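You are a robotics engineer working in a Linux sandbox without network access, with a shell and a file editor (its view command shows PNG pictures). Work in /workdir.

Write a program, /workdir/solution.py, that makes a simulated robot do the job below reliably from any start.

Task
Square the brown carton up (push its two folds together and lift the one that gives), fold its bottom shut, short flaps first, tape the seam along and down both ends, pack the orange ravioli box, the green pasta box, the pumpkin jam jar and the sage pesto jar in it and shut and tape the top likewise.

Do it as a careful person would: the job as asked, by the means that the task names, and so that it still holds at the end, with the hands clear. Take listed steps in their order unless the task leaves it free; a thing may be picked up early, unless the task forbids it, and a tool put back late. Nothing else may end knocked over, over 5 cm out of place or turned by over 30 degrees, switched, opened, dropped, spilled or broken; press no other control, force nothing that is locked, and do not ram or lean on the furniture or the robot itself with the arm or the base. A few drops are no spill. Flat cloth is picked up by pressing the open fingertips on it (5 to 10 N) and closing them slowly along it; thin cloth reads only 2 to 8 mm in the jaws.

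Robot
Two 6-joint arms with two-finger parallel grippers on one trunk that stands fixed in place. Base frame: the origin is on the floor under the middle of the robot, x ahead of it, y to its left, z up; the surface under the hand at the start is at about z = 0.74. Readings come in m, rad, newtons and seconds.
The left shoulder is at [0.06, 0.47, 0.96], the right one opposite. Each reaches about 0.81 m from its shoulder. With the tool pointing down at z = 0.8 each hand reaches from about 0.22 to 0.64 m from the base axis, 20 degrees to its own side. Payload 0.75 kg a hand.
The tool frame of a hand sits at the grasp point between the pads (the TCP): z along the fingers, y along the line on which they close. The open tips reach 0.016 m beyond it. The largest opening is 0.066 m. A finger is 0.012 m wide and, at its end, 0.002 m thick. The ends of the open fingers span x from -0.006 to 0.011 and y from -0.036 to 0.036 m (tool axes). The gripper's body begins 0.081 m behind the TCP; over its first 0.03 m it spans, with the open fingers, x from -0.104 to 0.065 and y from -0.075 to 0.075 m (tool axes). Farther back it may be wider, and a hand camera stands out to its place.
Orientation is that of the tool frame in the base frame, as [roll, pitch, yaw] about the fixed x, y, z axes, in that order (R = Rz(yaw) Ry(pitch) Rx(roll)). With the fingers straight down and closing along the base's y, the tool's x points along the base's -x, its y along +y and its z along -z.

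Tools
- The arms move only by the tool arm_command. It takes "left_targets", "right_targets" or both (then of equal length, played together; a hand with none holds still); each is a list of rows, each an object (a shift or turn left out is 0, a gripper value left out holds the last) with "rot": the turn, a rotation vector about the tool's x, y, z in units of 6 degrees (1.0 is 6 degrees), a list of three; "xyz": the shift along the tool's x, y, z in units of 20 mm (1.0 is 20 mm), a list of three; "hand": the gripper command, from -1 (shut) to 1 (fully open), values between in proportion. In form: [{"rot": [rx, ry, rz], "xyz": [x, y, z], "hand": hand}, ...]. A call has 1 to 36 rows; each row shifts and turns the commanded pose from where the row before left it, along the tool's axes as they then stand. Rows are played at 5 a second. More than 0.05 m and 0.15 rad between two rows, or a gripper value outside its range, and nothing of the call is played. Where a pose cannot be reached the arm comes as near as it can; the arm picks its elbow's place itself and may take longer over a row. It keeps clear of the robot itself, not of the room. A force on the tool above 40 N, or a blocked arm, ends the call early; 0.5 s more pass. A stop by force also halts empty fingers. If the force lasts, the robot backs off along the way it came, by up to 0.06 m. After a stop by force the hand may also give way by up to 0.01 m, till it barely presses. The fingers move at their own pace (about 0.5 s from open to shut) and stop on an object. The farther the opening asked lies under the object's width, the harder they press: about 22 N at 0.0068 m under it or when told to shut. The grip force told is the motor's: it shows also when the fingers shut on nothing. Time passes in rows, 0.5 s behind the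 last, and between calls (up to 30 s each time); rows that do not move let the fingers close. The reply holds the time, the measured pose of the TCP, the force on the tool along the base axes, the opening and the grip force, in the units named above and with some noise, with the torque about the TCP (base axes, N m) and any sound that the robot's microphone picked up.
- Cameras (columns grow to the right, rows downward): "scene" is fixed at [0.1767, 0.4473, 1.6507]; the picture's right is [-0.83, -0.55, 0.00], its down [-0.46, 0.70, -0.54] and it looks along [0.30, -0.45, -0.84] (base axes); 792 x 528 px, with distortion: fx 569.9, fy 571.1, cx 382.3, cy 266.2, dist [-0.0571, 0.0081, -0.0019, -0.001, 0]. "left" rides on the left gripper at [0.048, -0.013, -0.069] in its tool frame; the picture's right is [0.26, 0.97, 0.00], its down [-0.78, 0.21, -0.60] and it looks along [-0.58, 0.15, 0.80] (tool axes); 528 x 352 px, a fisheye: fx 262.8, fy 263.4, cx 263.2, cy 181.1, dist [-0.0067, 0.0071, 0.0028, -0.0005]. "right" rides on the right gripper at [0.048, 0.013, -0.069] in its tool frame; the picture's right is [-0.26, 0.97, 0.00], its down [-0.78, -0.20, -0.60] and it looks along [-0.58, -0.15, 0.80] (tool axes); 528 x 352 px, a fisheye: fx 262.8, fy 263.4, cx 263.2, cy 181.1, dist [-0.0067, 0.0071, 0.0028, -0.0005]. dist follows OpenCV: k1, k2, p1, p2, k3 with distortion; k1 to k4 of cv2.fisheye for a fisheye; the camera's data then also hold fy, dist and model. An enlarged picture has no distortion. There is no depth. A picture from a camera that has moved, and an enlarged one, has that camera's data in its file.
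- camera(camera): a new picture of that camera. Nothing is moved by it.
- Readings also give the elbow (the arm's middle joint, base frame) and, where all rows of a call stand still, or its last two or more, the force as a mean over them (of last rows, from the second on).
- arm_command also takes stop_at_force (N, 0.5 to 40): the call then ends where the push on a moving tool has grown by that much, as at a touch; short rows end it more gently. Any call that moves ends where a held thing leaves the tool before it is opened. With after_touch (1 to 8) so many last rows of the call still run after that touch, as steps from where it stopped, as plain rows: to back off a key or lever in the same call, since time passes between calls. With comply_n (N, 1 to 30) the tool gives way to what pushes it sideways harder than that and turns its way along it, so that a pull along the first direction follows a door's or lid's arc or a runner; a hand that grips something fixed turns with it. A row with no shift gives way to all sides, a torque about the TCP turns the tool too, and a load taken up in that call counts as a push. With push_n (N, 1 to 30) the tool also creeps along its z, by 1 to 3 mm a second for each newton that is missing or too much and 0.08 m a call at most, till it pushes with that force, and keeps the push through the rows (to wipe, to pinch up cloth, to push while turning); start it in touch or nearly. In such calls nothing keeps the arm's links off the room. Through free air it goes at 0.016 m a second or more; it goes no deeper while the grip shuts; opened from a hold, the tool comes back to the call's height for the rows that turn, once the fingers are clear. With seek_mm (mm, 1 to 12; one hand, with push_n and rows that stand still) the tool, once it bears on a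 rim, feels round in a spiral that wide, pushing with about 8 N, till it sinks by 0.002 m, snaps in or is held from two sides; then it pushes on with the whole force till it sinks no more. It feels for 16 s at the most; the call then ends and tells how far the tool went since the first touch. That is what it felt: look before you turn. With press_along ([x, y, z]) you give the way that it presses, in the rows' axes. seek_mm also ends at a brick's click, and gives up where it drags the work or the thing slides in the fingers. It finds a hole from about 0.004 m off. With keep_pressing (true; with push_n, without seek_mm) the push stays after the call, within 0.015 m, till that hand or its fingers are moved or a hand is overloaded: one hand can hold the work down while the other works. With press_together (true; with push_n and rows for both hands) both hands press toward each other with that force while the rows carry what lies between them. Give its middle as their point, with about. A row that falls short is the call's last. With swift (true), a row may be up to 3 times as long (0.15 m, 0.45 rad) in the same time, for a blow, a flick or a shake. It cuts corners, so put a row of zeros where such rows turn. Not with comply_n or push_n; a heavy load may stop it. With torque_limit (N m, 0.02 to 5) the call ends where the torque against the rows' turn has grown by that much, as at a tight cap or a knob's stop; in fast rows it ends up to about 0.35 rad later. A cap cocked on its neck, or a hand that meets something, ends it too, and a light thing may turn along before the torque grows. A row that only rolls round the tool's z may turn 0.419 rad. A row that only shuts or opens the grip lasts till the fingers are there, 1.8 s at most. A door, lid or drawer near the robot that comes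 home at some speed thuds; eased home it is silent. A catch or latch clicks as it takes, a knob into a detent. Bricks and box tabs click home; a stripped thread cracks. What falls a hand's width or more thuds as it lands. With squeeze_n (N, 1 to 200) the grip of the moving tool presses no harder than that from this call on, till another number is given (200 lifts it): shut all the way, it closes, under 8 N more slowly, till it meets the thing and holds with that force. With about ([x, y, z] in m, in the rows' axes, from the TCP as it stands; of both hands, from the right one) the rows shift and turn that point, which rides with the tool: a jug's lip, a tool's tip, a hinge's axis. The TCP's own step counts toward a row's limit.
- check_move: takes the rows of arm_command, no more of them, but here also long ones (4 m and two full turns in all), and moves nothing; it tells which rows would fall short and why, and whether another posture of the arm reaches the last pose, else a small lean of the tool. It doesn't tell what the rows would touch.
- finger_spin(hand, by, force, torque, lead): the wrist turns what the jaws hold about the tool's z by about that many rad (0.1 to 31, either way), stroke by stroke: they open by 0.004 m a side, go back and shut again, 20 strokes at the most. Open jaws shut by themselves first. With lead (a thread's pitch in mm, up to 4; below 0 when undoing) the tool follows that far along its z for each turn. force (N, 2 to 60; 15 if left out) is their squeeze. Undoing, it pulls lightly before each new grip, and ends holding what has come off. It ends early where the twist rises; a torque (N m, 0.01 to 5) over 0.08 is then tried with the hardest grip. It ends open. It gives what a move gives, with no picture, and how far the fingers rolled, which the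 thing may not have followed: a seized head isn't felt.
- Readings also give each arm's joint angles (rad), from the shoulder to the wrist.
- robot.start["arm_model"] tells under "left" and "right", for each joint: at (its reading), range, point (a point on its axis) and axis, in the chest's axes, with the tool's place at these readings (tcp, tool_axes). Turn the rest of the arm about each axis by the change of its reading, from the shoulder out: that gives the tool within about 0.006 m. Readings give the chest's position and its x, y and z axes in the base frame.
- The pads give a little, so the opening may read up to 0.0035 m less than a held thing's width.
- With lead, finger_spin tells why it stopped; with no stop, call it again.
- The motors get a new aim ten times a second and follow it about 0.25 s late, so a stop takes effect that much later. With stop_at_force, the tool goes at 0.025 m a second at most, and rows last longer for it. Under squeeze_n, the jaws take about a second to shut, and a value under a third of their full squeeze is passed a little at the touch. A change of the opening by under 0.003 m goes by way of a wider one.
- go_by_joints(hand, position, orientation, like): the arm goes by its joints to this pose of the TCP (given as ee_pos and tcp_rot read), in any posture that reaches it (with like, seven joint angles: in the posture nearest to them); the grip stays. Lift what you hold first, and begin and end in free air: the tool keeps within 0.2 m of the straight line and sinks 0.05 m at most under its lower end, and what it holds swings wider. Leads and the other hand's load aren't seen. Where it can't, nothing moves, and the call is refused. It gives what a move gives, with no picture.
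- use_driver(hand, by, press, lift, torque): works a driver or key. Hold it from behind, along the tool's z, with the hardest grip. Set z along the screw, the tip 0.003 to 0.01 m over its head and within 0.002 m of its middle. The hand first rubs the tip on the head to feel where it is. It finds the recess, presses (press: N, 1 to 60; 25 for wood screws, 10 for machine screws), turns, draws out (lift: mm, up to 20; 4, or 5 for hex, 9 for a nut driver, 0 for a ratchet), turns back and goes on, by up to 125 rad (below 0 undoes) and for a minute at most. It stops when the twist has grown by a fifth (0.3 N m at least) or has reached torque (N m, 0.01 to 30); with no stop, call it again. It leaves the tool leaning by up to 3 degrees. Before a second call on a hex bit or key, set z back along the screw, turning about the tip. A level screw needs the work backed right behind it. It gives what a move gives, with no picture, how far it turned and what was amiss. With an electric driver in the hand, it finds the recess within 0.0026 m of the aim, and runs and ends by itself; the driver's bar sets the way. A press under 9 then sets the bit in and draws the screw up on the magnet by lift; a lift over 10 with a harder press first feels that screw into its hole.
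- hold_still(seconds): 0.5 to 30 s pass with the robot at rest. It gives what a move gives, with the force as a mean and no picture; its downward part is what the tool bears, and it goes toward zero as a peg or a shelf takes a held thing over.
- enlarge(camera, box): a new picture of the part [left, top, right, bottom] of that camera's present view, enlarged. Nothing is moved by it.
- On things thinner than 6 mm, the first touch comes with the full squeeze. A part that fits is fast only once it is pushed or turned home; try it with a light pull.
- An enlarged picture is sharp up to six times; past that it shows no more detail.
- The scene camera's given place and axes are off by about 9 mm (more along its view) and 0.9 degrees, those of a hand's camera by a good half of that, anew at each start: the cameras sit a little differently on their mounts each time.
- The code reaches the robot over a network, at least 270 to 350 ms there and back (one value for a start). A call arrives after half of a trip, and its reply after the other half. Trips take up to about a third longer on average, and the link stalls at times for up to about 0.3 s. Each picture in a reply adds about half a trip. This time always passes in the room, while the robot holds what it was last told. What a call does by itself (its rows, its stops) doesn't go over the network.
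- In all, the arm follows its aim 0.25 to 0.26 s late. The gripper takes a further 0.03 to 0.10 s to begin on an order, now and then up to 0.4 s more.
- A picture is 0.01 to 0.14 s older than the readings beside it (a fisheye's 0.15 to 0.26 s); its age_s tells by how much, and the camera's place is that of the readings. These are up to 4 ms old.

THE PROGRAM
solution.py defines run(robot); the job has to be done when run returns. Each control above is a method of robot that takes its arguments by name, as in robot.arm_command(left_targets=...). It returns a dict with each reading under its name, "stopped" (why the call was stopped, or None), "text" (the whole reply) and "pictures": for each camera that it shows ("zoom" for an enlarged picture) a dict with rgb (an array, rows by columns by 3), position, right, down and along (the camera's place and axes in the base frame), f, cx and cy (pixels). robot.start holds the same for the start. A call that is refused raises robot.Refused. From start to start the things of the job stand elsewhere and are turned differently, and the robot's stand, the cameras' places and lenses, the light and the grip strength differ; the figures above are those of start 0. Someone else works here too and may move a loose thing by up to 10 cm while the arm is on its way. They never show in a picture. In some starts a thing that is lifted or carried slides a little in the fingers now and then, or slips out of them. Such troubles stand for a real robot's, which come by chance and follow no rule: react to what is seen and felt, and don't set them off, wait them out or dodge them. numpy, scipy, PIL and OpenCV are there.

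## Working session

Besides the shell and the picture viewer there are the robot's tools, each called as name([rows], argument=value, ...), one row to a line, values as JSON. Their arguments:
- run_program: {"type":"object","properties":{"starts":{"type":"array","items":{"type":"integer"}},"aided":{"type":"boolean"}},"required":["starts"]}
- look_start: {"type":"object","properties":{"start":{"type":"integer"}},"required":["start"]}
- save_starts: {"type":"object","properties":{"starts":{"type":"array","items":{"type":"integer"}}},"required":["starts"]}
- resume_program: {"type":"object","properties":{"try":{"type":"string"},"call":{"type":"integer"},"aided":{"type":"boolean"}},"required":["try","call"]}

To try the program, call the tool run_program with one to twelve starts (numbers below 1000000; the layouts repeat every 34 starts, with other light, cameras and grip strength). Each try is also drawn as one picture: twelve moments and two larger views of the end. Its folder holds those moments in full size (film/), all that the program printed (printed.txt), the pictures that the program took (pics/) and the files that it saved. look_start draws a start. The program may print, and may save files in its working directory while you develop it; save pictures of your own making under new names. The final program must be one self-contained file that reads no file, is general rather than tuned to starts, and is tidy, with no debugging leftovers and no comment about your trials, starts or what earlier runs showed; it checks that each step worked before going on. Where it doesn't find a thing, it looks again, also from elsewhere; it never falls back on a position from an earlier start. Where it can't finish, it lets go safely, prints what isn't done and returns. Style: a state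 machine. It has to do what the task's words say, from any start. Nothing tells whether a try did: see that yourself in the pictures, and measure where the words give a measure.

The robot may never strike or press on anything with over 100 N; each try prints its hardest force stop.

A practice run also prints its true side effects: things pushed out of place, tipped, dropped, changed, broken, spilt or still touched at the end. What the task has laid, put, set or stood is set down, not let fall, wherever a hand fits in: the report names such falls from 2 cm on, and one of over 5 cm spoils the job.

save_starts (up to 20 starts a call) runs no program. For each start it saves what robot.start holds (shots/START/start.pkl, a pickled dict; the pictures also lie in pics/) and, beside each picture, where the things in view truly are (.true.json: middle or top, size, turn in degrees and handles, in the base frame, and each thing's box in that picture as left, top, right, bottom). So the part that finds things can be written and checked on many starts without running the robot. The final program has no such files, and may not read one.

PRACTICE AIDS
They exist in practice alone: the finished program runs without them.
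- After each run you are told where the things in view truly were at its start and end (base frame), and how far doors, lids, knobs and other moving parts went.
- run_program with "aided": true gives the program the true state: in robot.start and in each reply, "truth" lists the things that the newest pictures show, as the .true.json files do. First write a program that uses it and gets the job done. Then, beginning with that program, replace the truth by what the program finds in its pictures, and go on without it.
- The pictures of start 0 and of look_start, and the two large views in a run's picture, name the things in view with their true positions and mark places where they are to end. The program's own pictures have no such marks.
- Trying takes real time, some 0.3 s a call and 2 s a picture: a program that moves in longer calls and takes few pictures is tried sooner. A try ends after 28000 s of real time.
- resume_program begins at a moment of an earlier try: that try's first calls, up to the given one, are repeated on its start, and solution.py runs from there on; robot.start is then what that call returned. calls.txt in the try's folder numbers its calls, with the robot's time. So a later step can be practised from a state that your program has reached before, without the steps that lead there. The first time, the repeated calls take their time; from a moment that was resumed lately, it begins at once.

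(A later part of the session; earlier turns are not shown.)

View /workdir/tmp/a.png

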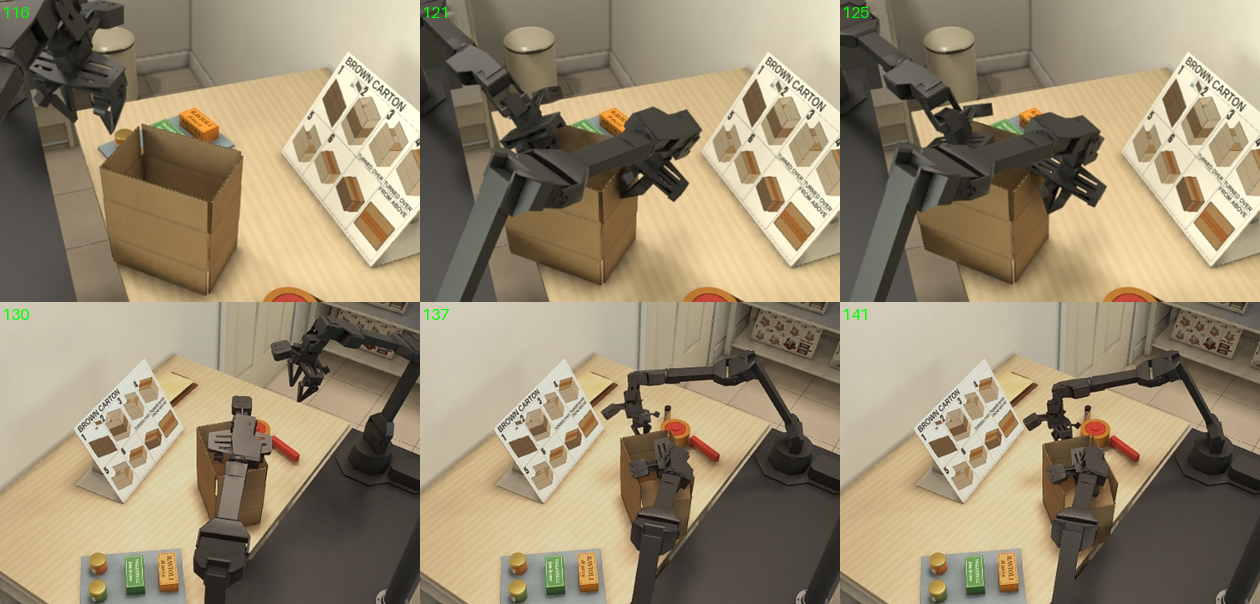

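```bash
cd /workdir; ls; wc -l src/* dev/*.py
```

```text
__pycache__
dev
mk
o
pics
runs
shots
solution.py
src
start0
tmp
   465 src/a_base.py
    13 src/b_look.py
   185 src/c_moves.py
   649 src/d_job.py
    86 dev/aid.py
    15 dev/e1.py
     7 dev/e10.py
    34 dev/e11.py
     8 dev/e12.py
    15 dev/e13.py
    24 dev/e14.py
     4 dev/e15.py
    19 dev/e16.py
    13 dev/e17.py
     9 dev/e18.py
     8 dev/e19.py
    15 dev/e2.py
    10 dev/e20.py
    17 dev/e21.py
    15 dev/e3.py
    11 dev/e4.py
    15 dev/e5.py
    10 dev/e6.py
    20 dev/e7.py
    40 dev/e8.py
    22 dev/e9.py
    27 dev/erect.py
    52 dev/fake.py
    25 dev/fake_eyes.py
    53 dev/flap.py
    23 dev/gun.py
    25 dev/gunpose.py
    23 dev/lay.py
   196 dev/lib0.py
    11 dev/log.py
    11 dev/mont.py
    14 dev/ortho.py
    15 dev/pics.py
    31 dev/reachflip.py
    21 dev/reachflip2.py
    13 dev/reachgun.py
    13 dev/reachtape.py
    17 dev/relay.py
    49 dev/truth_eyes.py
    22 dev/x1.py
    14 dev/x2.py
    44 dev/x3.py
  2428 total
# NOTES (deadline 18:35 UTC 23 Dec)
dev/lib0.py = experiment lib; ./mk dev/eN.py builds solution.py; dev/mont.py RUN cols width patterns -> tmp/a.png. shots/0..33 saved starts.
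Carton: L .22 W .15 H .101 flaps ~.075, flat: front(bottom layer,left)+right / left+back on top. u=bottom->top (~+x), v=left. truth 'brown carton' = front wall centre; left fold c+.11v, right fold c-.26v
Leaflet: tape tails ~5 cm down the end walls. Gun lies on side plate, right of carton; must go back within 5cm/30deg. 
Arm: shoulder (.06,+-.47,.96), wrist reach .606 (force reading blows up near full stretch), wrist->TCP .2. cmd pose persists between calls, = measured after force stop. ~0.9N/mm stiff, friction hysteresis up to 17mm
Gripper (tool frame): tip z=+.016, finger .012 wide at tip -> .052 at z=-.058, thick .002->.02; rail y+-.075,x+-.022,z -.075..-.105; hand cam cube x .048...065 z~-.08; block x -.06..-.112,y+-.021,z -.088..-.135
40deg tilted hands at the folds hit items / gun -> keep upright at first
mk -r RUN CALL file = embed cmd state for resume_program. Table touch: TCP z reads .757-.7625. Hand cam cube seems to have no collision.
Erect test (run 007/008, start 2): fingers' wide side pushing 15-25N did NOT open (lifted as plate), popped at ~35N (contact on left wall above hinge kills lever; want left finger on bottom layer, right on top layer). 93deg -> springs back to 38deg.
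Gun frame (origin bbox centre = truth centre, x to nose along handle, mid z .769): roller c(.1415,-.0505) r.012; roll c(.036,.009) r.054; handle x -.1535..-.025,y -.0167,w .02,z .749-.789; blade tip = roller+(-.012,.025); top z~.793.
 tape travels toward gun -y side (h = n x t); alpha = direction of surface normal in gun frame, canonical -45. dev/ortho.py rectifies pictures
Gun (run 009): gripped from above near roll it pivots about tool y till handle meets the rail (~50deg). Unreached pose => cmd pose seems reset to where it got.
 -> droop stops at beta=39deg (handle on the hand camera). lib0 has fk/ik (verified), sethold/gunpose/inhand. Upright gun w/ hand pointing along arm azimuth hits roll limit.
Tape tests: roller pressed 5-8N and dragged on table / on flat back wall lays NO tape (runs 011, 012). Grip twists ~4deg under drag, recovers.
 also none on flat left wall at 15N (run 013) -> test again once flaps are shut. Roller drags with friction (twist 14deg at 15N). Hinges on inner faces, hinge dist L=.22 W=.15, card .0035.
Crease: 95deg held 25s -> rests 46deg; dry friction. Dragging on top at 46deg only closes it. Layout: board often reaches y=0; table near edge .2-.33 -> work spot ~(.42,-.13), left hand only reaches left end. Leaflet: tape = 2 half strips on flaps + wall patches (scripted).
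Rail in lean plane (25deg) lands on jars 11cm away (46N spike). Near items: rail parallel to fold, lean<=25. Long thinking costs real time (check date).
```

```bash
cd /workdir; cat src/a_base.py
```

```text
"""Erect a flat carton, tape its bottom, pack four goods into it and tape its top.

The file has four parts: geometry, the arms, the eyes, and the job's state machine.
Lengths are in metres and forces in newtons; joint angles are in radians, all others in degrees.
"""
import cv2
import numpy as np
from scipy.optimize import least_squares
from scipy.spatial.transform import Rotation

# ------------------------------------------------------------------------------------ geometry

X, Y, Z = np.eye(3)
NONE = np.zeros(3)
TABLE = 0.74
BOARD = 0.008                               # the gift board's thickness

LENGTH, WIDTH, HEIGHT, FLAP, CARD = 0.22, 0.15, 0.101, 0.075, 0.0035
LYING = TABLE + WIDTH / 2 + CARD            # height of the carton's middle: on a long wall,
ON_FLAPS = TABLE + FLAP + HEIGHT / 2        # on its open top flaps,
UPRIGHT = TABLE + CARD + HEIGHT / 2         # on its shut bottom


class Trouble(Exception):
    """A step did not work."""


def sin(degrees):
    return np.sin(np.radians(degrees))


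def cos(degrees):
    return np.cos(np.radians(degrees))


def norm(vector):
    return np.linalg.norm(vector, axis=-1)


def unit(vector):
    return np.asarray(vector, float) / norm(vector)


def level(vector):
    return np.array([vector[0], vector[1], 0.0])


def at_height(point, z):
    return np.array([point[0], point[1], z])


def heading(vector):
    return np.degrees(np.arctan2(vector[1], vector[0]))


def wrap(angle, period=360):
    return (angle + period / 2) % period - period / 2


def mix(a, b, s):
    return a + (b - a) * s


def ramp(s, begin, end):
    """0 up to begin, 1 from end on, linear between."""
    return float(np.clip((s - begin) / (end - begin), 0, 1))


def rotation(vector):
    return cv2.Rodrigues(np.asarray(vector, float))[0]


def turn(axis, degrees):
    return rotation(unit(axis) * np.radians(degrees))


def turn_between(a, b):
    """Rotation vector, in the axes a, that takes them to the axes b."""
    return Rotation.from_matrix(a.T @ b).as_rotvec()


def tool_axes(along, camera_side):
    along = unit(along)
    x = unit(camera_side - along * (along @ camera_side))
    return np.column_stack([x, np.cross(along, x), along])


def leaning(side, degrees):
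    """Tool axes with the wrist leant from upright toward side, the camera under it."""
    return tool_axes(-Z * cos(degrees) - side * sin(degrees), side * cos(degrees) - Z * sin(degrees))


class Place:
    """Middle and heading of a thing: u is its level axis at that heading, v the one to its left."""

    def __init__(self, middle, yaw):
        self.middle = np.array(middle, float)
        self.yaw = float(yaw)
        self.axes = turn(Z, yaw)
        self.u, self.v = self.axes[:, 0], self.axes[:, 1]

    def point(self, u=0.0, v=0.0, up=0.0):
        return self.middle + self.axes @ [u, v, up]

    def local(self, point):
        return (point - self.middle) @ self.axes

    def toward(self, other, s):
        return Place(mix(self.middle, other.middle, s), mix(self.yaw, other.yaw, s))

    def near(self, other, distance, degrees):
        return norm(level(self.middle - other.middle)) < distance and abs(self.yaw - other.yaw) < degrees


class Carton(Place):
    """The carton: v runs along its seam. A flap's angle is 0 when it stands up and 90 when it is shut.

    Its stance is the height of its middle: LYING, ON_FLAPS or UPRIGHT. Its corner is 2 when it is flat and 90 when it
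    is square. The flaps are the upper ones, in the order near, far, left, right.
    """

    def __init__(self, place, stance, corner=90.0, flaps=(0, 0, 0, 0)):
        super().__init__(at_height(place.middle, stance), place.yaw)
        self.stance, self.corner, self.flaps = stance, corner, np.array(flaps, float)

    def at(self, place):
        return Carton(place, self.stance, self.corner, self.flaps)


class Good(Place):
    """A thing to be packed, of a size along its own axes."""

    def __init__(self, name, middle, yaw):
        super().__init__(middle, yaw)
        self.name, self.round = name, "jar" in name
        self.size = np.array([0.05, 0.05, 0.048] if self.round else [0.11, 0.052, 0.04])


# ---------------------------------------------------------------------------------------- arms

TIP = np.array([0, 0, 0.016])               # the fingertips, in the tool's axes
OPEN = 0.066
WRIST = 0.1997                              # from the wrist to the TCP
FOREARM = 0.3
LONGEST = 0.58                              # from the shoulder to the wrist, short of a straight arm
LEAST_BEND = 0.16
UPPER_ARM = np.array([0.06, 0, 0.3])
LOW = np.array([-3.054, -1.815, 0.035, -3.054, -1.8326, -3.054])
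HIGH = np.array([3.054, 1.2217, 3.107, 3.054, 2.199, 3.054])
STIFFNESS = np.array([170, 265, 227, 75, 37, 15.0])                 # N m for each radian of lag
FRICTION = np.array([0.003, 0.015, 0.008, 0.003, 0.005, 0.005])     # lag of a moving joint
FLANGE = turn(Y, -90) @ np.diag([-1.0, 1, -1])
FAST, EASY, SLOW = 0.04, 0.018, 0.007       # paces: the way made in one row


class Aim:
    """Where a hand's working point is to be, how the tool is turned, the force to put out, and the opening."""

    def __init__(self, point, axes, force=NONE, opening=None):
        self.point, self.axes, self.force = np.array(point, float), axes, np.array(force, float)
        self.opening = opening

    def moved(self, shift, force=NONE):
        return Aim(self.point + shift, self.axes, force, self.opening)

    def opened(self, opening):
        return Aim(self.point, self.axes, self.force, opening)

    def toward(self, other, s):
        axes = self.axes @ rotation(turn_between(self.axes, other.axes) * s)
        return Aim(mix(self.point, other.point, s), axes, mix(self.force, other.force, s), other.opening)


class Arm:
    """One arm: its kinematics, its readings, and what it was last told."""

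    def __init__(self, name):
        self.name = name
        self.side = 1 if name == "left" else -1
        self.shoulder = np.array([0.06, 0.47 * self.side, 0.96])
        self.work = TIP                     # the point that aims refer to, in the tool's axes
        self.sag = np.zeros(6)              # lag of the joints that is not friction
        self.drag = np.zeros(6)             # the way each joint last moved, -1 to 1

    def read(self, reply):
        self.tcp = np.array(reply[self.name + "_ee_pos"])
        self.axes = Rotation.from_euler("xyz", reply[self.name + "_tcp_rot"]).as_matrix()
        self.joints = np.delete(reply[self.name + "_joint angles"], 2)
        self.force = np.array(reply[self.name + "_force"])
        self.opening = reply[self.name + "_grip_width"]

    @property
    def point(self):
        return self.tcp + self.axes @ self.work

    def restart(self):
        """Take the measured pose as the commanded one, as the robot does after a stop."""
        self.sent = (self.tcp, self.axes)
        self.planned = self.joints
        self.aim = Aim(self.point, self.axes)

    def work_at(self, point):
        self.aim = self.aim.moved(self.aim.axes @ (point - self.work), self.aim.force)
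        self.work = point

    def chain(self, q):
        """TCP, tool axes, elbow, wrist and the six joint axes at the joint angles q."""
        base = rotation(-self.side * q[0] * Z)
        elbow = self.shoulder + base @ rotation(q[1] * Y) @ UPPER_ARM
        fore = base @ rotation((q[1] + q[2] - np.pi / 2) * Y)
        wrist = elbow + FOREARM * fore[:, 0]
        rolled = fore @ rotation(-self.side * q[3] * X)
        axes = rolled @ rotation(q[4] * Y) @ rotation(-self.side * q[5] * X) @ FLANGE
        hinges = [-self.side * Z, base[:, 1], base[:, 1], -self.side * fore[:, 0], rolled[:, 1],
                  -self.side * axes[:, 2]]
        return wrist + WRIST * axes[:, 2], axes, elbow, wrist, hinges

    def aim_at(self, q):
        tcp, axes = self.chain(q)[:2]
        return Aim(tcp + axes @ self.work, axes)

    def to_wrist(self, aim):
        return aim.point - aim.axes @ (self.work + WRIST * Z) - self.shoulder

    def stretch(self, aim):
        """Distance of the wrist from the shoulder."""
        return norm(self.to_wrist(aim))

    def forearm(self, aim):
        """The first three joints' angles for an aim, and the forearm's axes."""
        wrist = self.to_wrist(aim)
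        upper = norm(UPPER_ARM)
        span = min(norm(wrist), upper + FOREARM - 0.006)
        azimuth = np.arctan2(wrist[1], wrist[0])
        rise = np.arctan2(wrist[2], norm(wrist[:2]))
        up = rise + np.arccos((upper ** 2 + span ** 2 - FOREARM ** 2) / (2 * upper * span))
        shoulder = np.pi / 2 - up - np.arctan2(UPPER_ARM[0], UPPER_ARM[2])
        pitch = np.arctan2(upper * np.sin(up) - span * np.sin(rise), span * np.cos(rise) - upper * np.cos(up))
        return ([-self.side * azimuth, shoulder, pitch - shoulder + np.pi / 2],
                rotation(azimuth * Z) @ rotation(pitch * Y))

    def eased(self, aim):
        """The aim with the hand leant just so far that neither the elbow nor the wrist is straight."""
        for _ in range(40):
            wrist, fore = self.to_wrist(aim), self.forearm(aim)[1]
            hand = aim.axes[:, 2] @ fore
            if norm(wrist) > LONGEST:
                hinge = np.cross(aim.point - self.shoulder, wrist)
            elif norm(hand[1:]) < LEAST_BEND:
                hinge = np.copysign(1, hand[1]) * fore[:, 2]
            else:
                break
            aim = Aim(aim.point, turn(hinge, 1) @ aim.axes, aim.force, aim.opening)
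        return aim

    def postures(self, aim):
        """The joint angles for an aim, with the wrist bent either way."""
        aim = self.eased(aim)
        joints, fore = self.forearm(aim)
        hand = fore.T @ aim.axes @ FLANGE.T
        twist, roll = np.arctan2(hand[1, 0], -hand[2, 0]), np.arctan2(hand[0, 1], hand[0, 2])
        bend = np.arccos(np.clip(hand[0, 0], -1, 1))
        return [np.array([*joints, -self.side * wrap(twist + flip, 2 * np.pi), sign * bend,
                          -self.side * wrap(roll + flip, 2 * np.pi)]) for flip, sign in ((0, 1), (np.pi, -1))]

    def solve(self, aim, near):
        both = [near + wrap(q - near, 2 * np.pi) for q in self.postures(aim)]
        return min(both, key=lambda q: np.abs(q - near).sum())

    def track(self, aims, q):
        """Joint angles along a row of aims, beginning near q."""
        path = []
        for aim in aims:
            q = self.solve(aim, q)
            path.append(q)

    def room(self, aims, q=None):
        """How far a row of aims keeps the arm from its joints' ends, from straight joints and from its own base."""
        path = self.track(aims, self.postures(aims[0])[0] if q is None else q)
        wrists = np.array([self.to_wrist(aim) for aim in aims])
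        return min((path - LOW).min(), (HIGH - path).min(), np.abs(path[:, 4]).min() - 0.2,
                   3 * (norm(wrists[:, :2]).min() - 0.12), 4 * (0.62 - norm(wrists).max()))

    def entry(self, aims):
        """The posture at the first aim from which the others can be followed, the usual one if it will do."""
        usual, flipped = self.postures(aims[0])
        return flipped if min(self.room(aims, flipped), 0.05) > self.room(aims, usual) + 0.1 else usual

    def jacobian(self, q):
        """How the working point shifts and the tool turns with each joint."""
        tcp, axes, elbow, wrist, hinges = self.chain(q)
        levers = tcp + axes @ self.work - np.array([self.shoulder, self.shoulder, elbow, wrist, wrist, wrist])
        return np.hstack([np.cross(hinges, levers), hinges]).T

    def row(self, q, aim):
        """The next row toward the joint angles q, led by the arm's lag and by the force of the aim."""
        self.drag = np.clip(self.drag + (q - self.planned) / 0.004, -1, 1)
        self.planned, self.aim = q, aim
        led = q + self.sag + FRICTION * self.drag + aim.force @ self.jacobian(q)[:3] / STIFFNESS
        tcp, axes = self.chain(np.clip(led, LOW + 0.01, HIGH - 0.01))[:2]
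        shift, spin = self.sent[1].T @ (tcp - self.sent[0]), turn_between(self.sent[1], axes)
        share = 1 / max(1, norm(shift) / 0.049, norm(spin) / 0.148)
        self.sent = (self.sent[0] + self.sent[1] @ shift * share, self.sent[1] @ rotation(spin * share))
        row = {"xyz": (shift * share / 0.02).tolist(), "rot": (np.degrees(spin * share) / 6).tolist()}
        if aim.opening is not None:
            row["hand"] = float(np.clip(2 * aim.opening / OPEN - 1, -1, 1))
        return row

    def adopt_wrist(self):
        """Near a straight wrist the robot may bend it the other way than planned."""
        if abs(self.joints[3] - self.planned[3]) > np.pi / 2:
            self.planned = self.solve(self.aim, self.joints)
            self.sag[3:] = 0

    def learn(self, gain):
        """Lead the joints further by what the arm fell short of its plan, but not along the force it puts out."""
        goal, weights = self.aim_at(self.planned), np.array([1, 1, 1, 0.2, 0.2, 0.2])
        push = self.aim.force / max(norm(self.aim.force), 1)
        short = goal.point - self.point
        miss = weights * np.concatenate([short - push * (push @ short), self.axes @ turn_between(self.axes, goal.axes)])
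        slope = weights[:, None] * self.jacobian(self.planned)
        step = np.linalg.solve(slope.T @ slope + 0.02 ** 2 * np.eye(6), slope.T @ miss)
        self.sag = np.clip(self.sag + gain * step, -0.1, 0.1)


class Rig:
    """Both arms, moved along paths. Where a pair is taken it is (left, right), None for a hand at rest."""

    def __init__(self, robot):
        self.robot = robot
        self.arms = self.left, self.right = Arm("left"), Arm("right")
        self.sounds = ""
        for arm in self.arms:
            arm.read(robot.start)
            arm.restart()

    def call(self, control, **arguments):
        reply = getattr(self.robot, control)(**arguments)
        if "left_ee_pos" in reply:
            for arm in self.arms:
                arm.read(reply)
        self.sounds += "".join(line for line in reply["text"].splitlines() if line.startswith("heard"))
        return reply

    def wait(self, seconds):
        parts = int(np.ceil(seconds / 30))
        for _ in range(parts):
            self.call("hold_still", seconds=max(0.5, seconds / parts))

    @staticmethod
    def smoothed(paths):
        """The paths with rows added where a joint would turn too fast."""
        joints = {arm: np.array([arm.planned] + [q for q, _ in path]) for arm, path in paths.items()}
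        largest = np.max([np.abs(np.diff(q, axis=0)).max(axis=1) for q in joints.values()], axis=0)
        parts = np.maximum(1, np.ceil(largest / 0.17)).astype(int)
        return {arm: [(mix(q[k], q[k + 1], (part + 1) / count), paths[arm][k][1])
                      for k, count in enumerate(parts) for part in range(count)] for arm, q in joints.items()}

    def play(self, paths, learn=0.0, **options):
        """Play rows of (joint angles, aim) for the arms in paths; False if the robot stopped early."""
        paths = self.smoothed(paths)
        for first in range(0, max(map(len, paths.values())), 36):
            targets = {arm.name + "_targets": [arm.row(*step) for step in path[first:first + 36]]
                       for arm, path in paths.items()}
            reply = self.call("arm_command", **targets, **options)
            if reply["stopped"] or "out of reach" in reply["text"]:
                for arm in paths:
                    arm.restart()
                return False
        for arm in paths:
            arm.adopt_wrist()
            arm.learn(learn)
        return True

    @staticmethod
    def timing(path, pace):
        """The values of s at which to take rows from path(s), a pair of aims for s from 0 to 1."""
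        marks = np.linspace(0, 1, 25)
        pairs = [path(s) for s in marks]
        costs = [max(max(norm(b.point - a.point) + norm(b.force - a.force) * 0.0012,
                         norm(turn_between(a.axes, b.axes)) * max(0.2, pace / 0.13))
                     for a, b in zip(*two) if a) for two in zip(pairs, pairs[1:])]
        spent = np.concatenate([[0], np.cumsum(costs) + 1e-9 * marks[1:]])
        return np.interp(np.linspace(0, spent[-1], max(2, int(np.ceil(spent[-1] / pace))) + 1)[1:], spent, marks)

    def follow(self, path, pace=EASY, **options):
        """Move along path(s), a pair of aims for s from 0 to 1."""
        pairs = [path(s) for s in self.timing(path, pace)]
        return self.play({arm: list(zip(arm.track(aims, arm.planned), aims))
                          for arm, aims in zip(self.arms, zip(*pairs)) if aims[0]}, **options)

    def insist(self, path, parts, pace=EASY, learn=0.7, **options):
        """Follow a path in parts, leading the arms further after each by what a load held them back."""
        return all(self.follow(lambda s: path((part + s) / parts), pace, learn=learn, **options)
                   for part in range(parts))

    def go(self, *pairs, pace=EASY, **options):
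        """Move in straight lines through pairs of aims."""
        stops = [[arm.aim if aim else None for arm, aim in zip(self.arms, pairs[0])], *pairs]

        def path(s):
            leg = min(int(s * len(pairs)), len(pairs) - 1)
            return [a and a.toward(b, s * len(pairs) - leg) for a, b in zip(stops[leg], stops[leg + 1])]
        return self.follow(path, pace, **options)

    def travel(self, *pairs, **options):
        """Move through free air. A stop may be a false reading, a second one is not."""
        if not (self.go(*pairs, **options) or self.go(pairs[-1], **{**options, "pace": SLOW})):
            raise Trouble("something is in a hand's way")

    def reach(self, *pairs, within=0.003, **options):
        """Move through free air, and make up for what is missing at the end."""
        self.travel(*pairs, learn=1.0, **options)
        for _ in range(2):
            if any(aim and norm(arm.point - aim.point) > within for arm, aim in zip(self.arms, pairs[-1])):
                self.travel(pairs[-1], learn=0.7)

    def bear(self, pair, force, depth=0.024):
        """Lower the hands from a pair of aims till each reads an upward force; False if one finds nothing."""
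        pair = [aim and aim.moved(NONE, aim.force + Z * (5.5 - force)) for aim in pair]
        for _ in np.arange(0, depth, 0.003):
            self.go(pair, pace=SLOW)
            pair = [aim.moved(-0.003 * Z, aim.force) if aim and arm.force[2] < force else None
                    for arm, aim in zip(self.arms, pair)]
            if not any(pair):
                return True
        return False

    def swing(self, postures, openings=(None, None)):
        """Move through free air by the joints, to a pair of postures."""
        for arm, q in zip(self.arms, postures):
            if q is not None and q[4] * arm.planned[4] < 0:
                self.flip_wrist(arm, q)
        moves = [(arm, arm.planned, q, opening) for arm, q, opening in zip(self.arms, postures, openings)
                 if q is not None]
        marks = self.timing(lambda s: [arm.aim_at(mix(begin, end, s)) for arm, begin, end, _ in moves], FAST)
        return self.play({arm: [(q, arm.aim_at(q).opened(opening)) for q in mix(begin, end, marks[:, None])]
                          for arm, begin, end, opening in moves}, learn=1.0)

    def flip_wrist(self, arm, q):
        tcp, axes = arm.chain(q)[:2]
        self.call("go_by_joints", hand=arm.name, position=tcp.tolist(), like=np.insert(q, 2, 0).tolist(),
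                  orientation=Rotation.from_matrix(axes).as_euler("xyz").tolist())
        arm.restart()
        arm.sent = (tcp, axes)

    def only(self, arm, aim):
        return [aim if other is arm else None for other in self.arms]

    def enter(self, *pairs):
        """Swing to the first of some pairs of aims, in postures from which the others can be followed."""
        postures = [arm.entry(aims) if aims[0] else None for arm, aims in zip(self.arms, zip(*pairs))]
        if not any(self.swing(postures, [aim and aim.opening for aim in pairs[0]]) for _ in range(2)):
            raise Trouble("something is in an arm's way")

    def grip(self, arm, opening, rows=4, **options):
        return self.play({arm: [(arm.planned, arm.aim.opened(opening))] * rows}, **options)

    def rise(self, z, arms=None):
        """Lift the hands straight up till their working points are no lower than z."""
        pair = [arm.aim.moved(Z * (z - arm.aim.point[2])) if arm in (arms or self.arms) and arm.aim.point[2] < z - 0.005
                else None for arm in self.arms]
        if any(pair):
            self.travel(pair, pace=FAST, learn=1.0)
```

```bash
cd /workdir; cat src/b_look.py src/c_moves.py
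```

```text
# ---------------------------------------------------------------------------------------- eyes

def viewing(arm, target, distance):
    """The hand's camera on a target, which then shows in the part of the picture that the fingers leave free."""
    side = unit(level(arm.shoulder - target))

    def aim(lean):
        axes = leaning(side, lean)
        camera = target - distance * axes @ [-0.33, 0.08 * arm.side, 0.94]
        return Aim(camera + axes @ (arm.work - [0.048, -0.013 * arm.side, -0.069]), axes, opening=OPEN)
    return aim(max(range(-10, 41, 2), key=lambda lean: min(arm.room([aim(lean)]), 0.3) - 0.001 * abs(lean - 15)))


# ------------------------------------------------------------------------------- hands on the carton

CLEAR = 1.03                                # fingertips this high pass over everything on the table
SQUEEZE = 13
GRIP_DEPTH = 0.019                          # from the top of a good down to the fingertips
PACKING_LEAN = 5
HALF = LENGTH / 2 + CARD                    # from the carton's middle to the outside of an end wall
GUN_GRIP = np.array([-0.05, -0.0167, 0])    # on the handle, in the gun's axes
ROLLED_OVER = np.array([0, 0, 1.3, 0, 1.4, 2.8])


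def lifted(pair, height):
    return [aim and aim.moved(Z * height) for aim in pair]


def raised(pair, z=CLEAR):
    return [aim and aim.moved(Z * max(0, z - aim.point[2])) for aim in pair]


def samples(path, count=12):
    return [path(s) for s in np.linspace(0, 1, count + 1)]


def resting(arm):
    return Aim([0.27, 0.42 * arm.side, 1.05], leaning(-X, 0), opening=OPEN)


def diagonal(angle):
    """Distance between the two folds of the flat carton when its corners have opened to an angle."""
    return np.sqrt(LENGTH ** 2 + WIDTH ** 2 + 2 * LENGTH * WIDTH * cos(angle))


def on_flat(flat, up, force=0.0):
    """A fingertip of each hand on the flat carton."""
    return [Aim(at_height(flat.point(0, along), TABLE + 0.011 + up), leaning(np.sign(along) * flat.v, lean), -Z * force, 0.0)
            for along, lean in ((0.155, 25), (-0.09, 5))]


def on_folds(fold, v, angle, tilt, force):
    """Both hands on the folds of a carton opened to an angle, its left fold lifted by a tilt."""
    slope = angle - tilt
    crease = fold - v * LENGTH
    left = crease + v * LENGTH * cos(tilt) + Z * (LENGTH * sin(tilt) + 0.011 * ramp(angle, 40, 90))
    right = at_height(crease - v * (WIDTH * cos(slope) + 0.011),
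                      TABLE + CARD + WIDTH * sin(slope) - mix(0.006, 0.03, ramp(angle, 10, 80)))
    push = unit(left - right) * force
    return (Aim(left, leaning(v, np.clip(slope - 33, 22, 52)), -0.6 * push, 0.04),
            Aim(right, leaning(-v, max(15, tilt - 30)), push, 0.04))


def on_ends(box, gap=0.0, force=0.0):
    """The open fingertips of both hands against the end walls."""
    return [Aim(box.point(0, side * (HALF + 0.004 + gap), 0.018), leaning(side * box.v, 31), -side * box.v * force, OPEN)
            for side in (1, -1)]


def on_pivots(place, roll, gap=0.0, force=0.0):
    """The shut fingertips edge on against the end walls, rolled about the level line through a place."""
    pair = []
    for side, first, last in ((1, 22, 31), (-1, 26, 36)):
        slope = mix(first, last, roll / 180) * cos(roll) - side * 8 * sin(roll)
        axes = turn(place.v, -roll) @ leaning(side * place.v, 90 - slope) @ turn(Z, -90)
        pair.append(Aim(place.point(0, side * (HALF + 0.001 + gap)), axes, -side * place.v * force, 0.0))
    return pair


def by_flap(place, tilt, slant, opening=None):
    """The right jaws across the edge of a long flap, which is level at a tilt of 0 and upright at 90."""
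    axes = place.axes @ turn(Y, tilt) @ tool_axes([cos(slant), sin(slant), 0], -Y)
    return None, Aim(place.middle, axes, opening=opening)


def on_flap(hinge, inward, angle, radius, off):
    """A point off the outer face of a flap that is folded inward from upright by an angle."""
    return hinge + radius * (Z * cos(angle) + inward * sin(angle)) + off * (Z * sin(angle) - inward * cos(angle))


def on_short_flaps(box, angle, off):
    """The shut fingers on both short flaps, turned so that they pass between the long ones."""
    pair = []
    for side in (1, -1):
        axes = leaning(side * box.v, mix(32, 17, ramp(angle, 80, 145))) @ turn(Z, -90 * side)
        hinge = box.point(0, side * LENGTH / 2, HEIGHT / 2 - CARD)
        pair.append(Aim(on_flap(hinge, -side * box.v, angle, 0.044, off), axes, opening=0.0))
    return pair


def on_near_corner(far, corner, gap=0.0):
    """The shut left fingertips on the left wall, near the corner that is opposite the middle of the far wall."""
    point = far.point(-0.13 * sin(corner), 0.13 * cos(corner) + HALF + gap, 0.025)
    return Aim(point, leaning(far.v, 42), opening=0.0), None


def on_far_flap(box, angle, off):
    """The nearer fingertip of the open left hand on the far flap."""
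    hinge = box.point(WIDTH / 2 + 0.034, 0.06 + 0.015 * ramp(angle, 60, 90), HEIGHT / 2)
    point = on_flap(hinge, -box.u, angle, mix(0.06, 0.05, ramp(angle, 30, 90)), off)
    return Aim(point, leaning(box.v, 36), opening=OPEN), None


def on_near_flap(box, angle, off):
    """Both right fingertips on the near flap."""
    point = on_flap(box.point(-WIDTH / 2, 0, HEIGHT / 2), box.u, angle, mix(0.06, 0.05, ramp(angle, 30, 90)), off)
    return None, Aim(point, leaning(-box.u, mix(12, 24, ramp(angle, 0, 60))), opening=OPEN)


def outside(hand, box, angle):
    """A hand well outside its long flap, which stands at an angle."""
    return [aim and aim.moved(side * 0.04 * ramp(-angle, 5, 55) * box.u)
            for aim, side in zip(hand(box, angle - 15, 0.018), (1, -1))]


def at_far_wall(box, gap, force=0.0):
    """The nearer finger of the open left hand as a stop behind the carton."""
    point = box.point(WIDTH / 2 + CARD + 0.043 + gap, 0.02, HEIGHT / 2 - 0.018)
    return Aim(point, leaning(box.v, 36), -force * box.u, OPEN)


def between_short_flaps(box, up, opening):
    """The right fingers in the gap between the short flaps' ends, clear of both long flaps."""
    return Aim(box.point(-0.024, 0, HEIGHT / 2 + up), leaning(-box.u, 10), opening=opening)


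def in_long_flaps(box, angle, off):
    """The shut fingers inside the long flaps, bent outward by an angle: the left at the near one."""
    near, far = (on_flap(box.point(side * WIDTH / 2, 0, HEIGHT / 2), side * box.u, angle, 0.056, off) for side in (-1, 1))
    return (Aim(near, leaning(box.v, mix(42, 50, ramp(angle, 20, 80))), opening=0.0),
            Aim(far, leaning(-box.v, 25), opening=0.0))


def astride_seam(box, angle, off):
    """The left fingertips across the left end of the seam, the farther one on the far flap."""
    opening = mix(OPEN, 0.052, ramp(angle, 50, 90))
    point = on_flap(box.point(WIDTH / 2 - opening / 2, 0.08, HEIGHT / 2), -box.u, angle, 0.048, off)
    return Aim(point, leaning(box.v, 42), opening=opening), None


def beside_seam(box, off):
    """The shut left fingers on the far flap, leant out of the tape gun's way."""
    point = box.point(0.052, 0.02, HEIGHT / 2 + CARD + off)
    return Aim(point, leaning(turn(Z, 50) @ box.u, 50), opening=0.0), None


class Hold:
    """How the tape gun sits in the right hand: its axes and its roller's middle, in the tool's axes."""

    def __init__(self, axes, roller):
        self.axes, self.roller = axes, np.array(roller, float)

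    def aim(self, box, along, up, rake):
        """The roller over the seam, up from the carton's top; the handle is raked forward by an angle."""
        nose = -Z * cos(rake) - box.v * sin(rake)
        gun = turn(box.v, -2) @ np.column_stack([nose, np.cross(-box.u, nose), -box.u])
        return Aim(box.point(0, along, HEIGHT / 2 + CARD + up), gun @ self.axes.T)


def on_gun(arm, gun):
    """The jaws from above across the tape gun's handle, rolled over so that the camera is on the side of its nose."""
    aim = Aim(gun.point(*GUN_GRIP) - Z * (TIP[2] + 0.001), leaning(gun.u, 0), opening=0.05)
    beyond = max(0, arm.solve(aim, ROLLED_OVER)[5] - 3.0)
    return Aim(aim.point, turn(Z, np.degrees(beyond)) @ aim.axes, opening=0.05)


def hand_corners(aim):
    """The outermost points of the fingers, the gripper's rail, its motor and its camera."""
    corners = [[x, y, -0.091] for x in (-0.022, 0.022) for y in (-0.075, 0.075)]
    corners += [[x, y, -0.1] for x in (-0.112, 0.065) for y in (-0.021, 0.021)]
    corners += [[0, side * y, z] for side in (-1, 1) for y, z in ((0.036, 0), (0.05, -0.05))]
    return aim.point + np.array(corners) @ aim.axes.T


def on_good(good, side, lean, sideways=0.0):
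    """The open jaws across a good, the wrist leant toward a side that is square to the closing line."""
    axes = leaning(side, lean) @ turn(X, sideways)
    point = at_height(good.middle, good.middle[2] + good.size[2] / 2 - GRIP_DEPTH - 0.004 * sin(lean) - 0.02 * sin(abs(sideways)))
    return Aim(point + level(axes[:, 2]) * 0.008, axes, opening=OPEN)


def in_carton(box, good, across, along, lean):
    """The right hand with a good just over the carton's floor, the wrist leant away from the nearer end wall."""
    axes = turn(box.u, np.copysign(lean, along)) @ leaning(-box.u, PACKING_LEAN)
    height = (good.size[2] - GRIP_DEPTH) * cos(lean) + good.size[1] / 2 * sin(lean)
    return Aim(at_height(box.point(across, along), TABLE + 2 * CARD + height + 0.001), axes)
```

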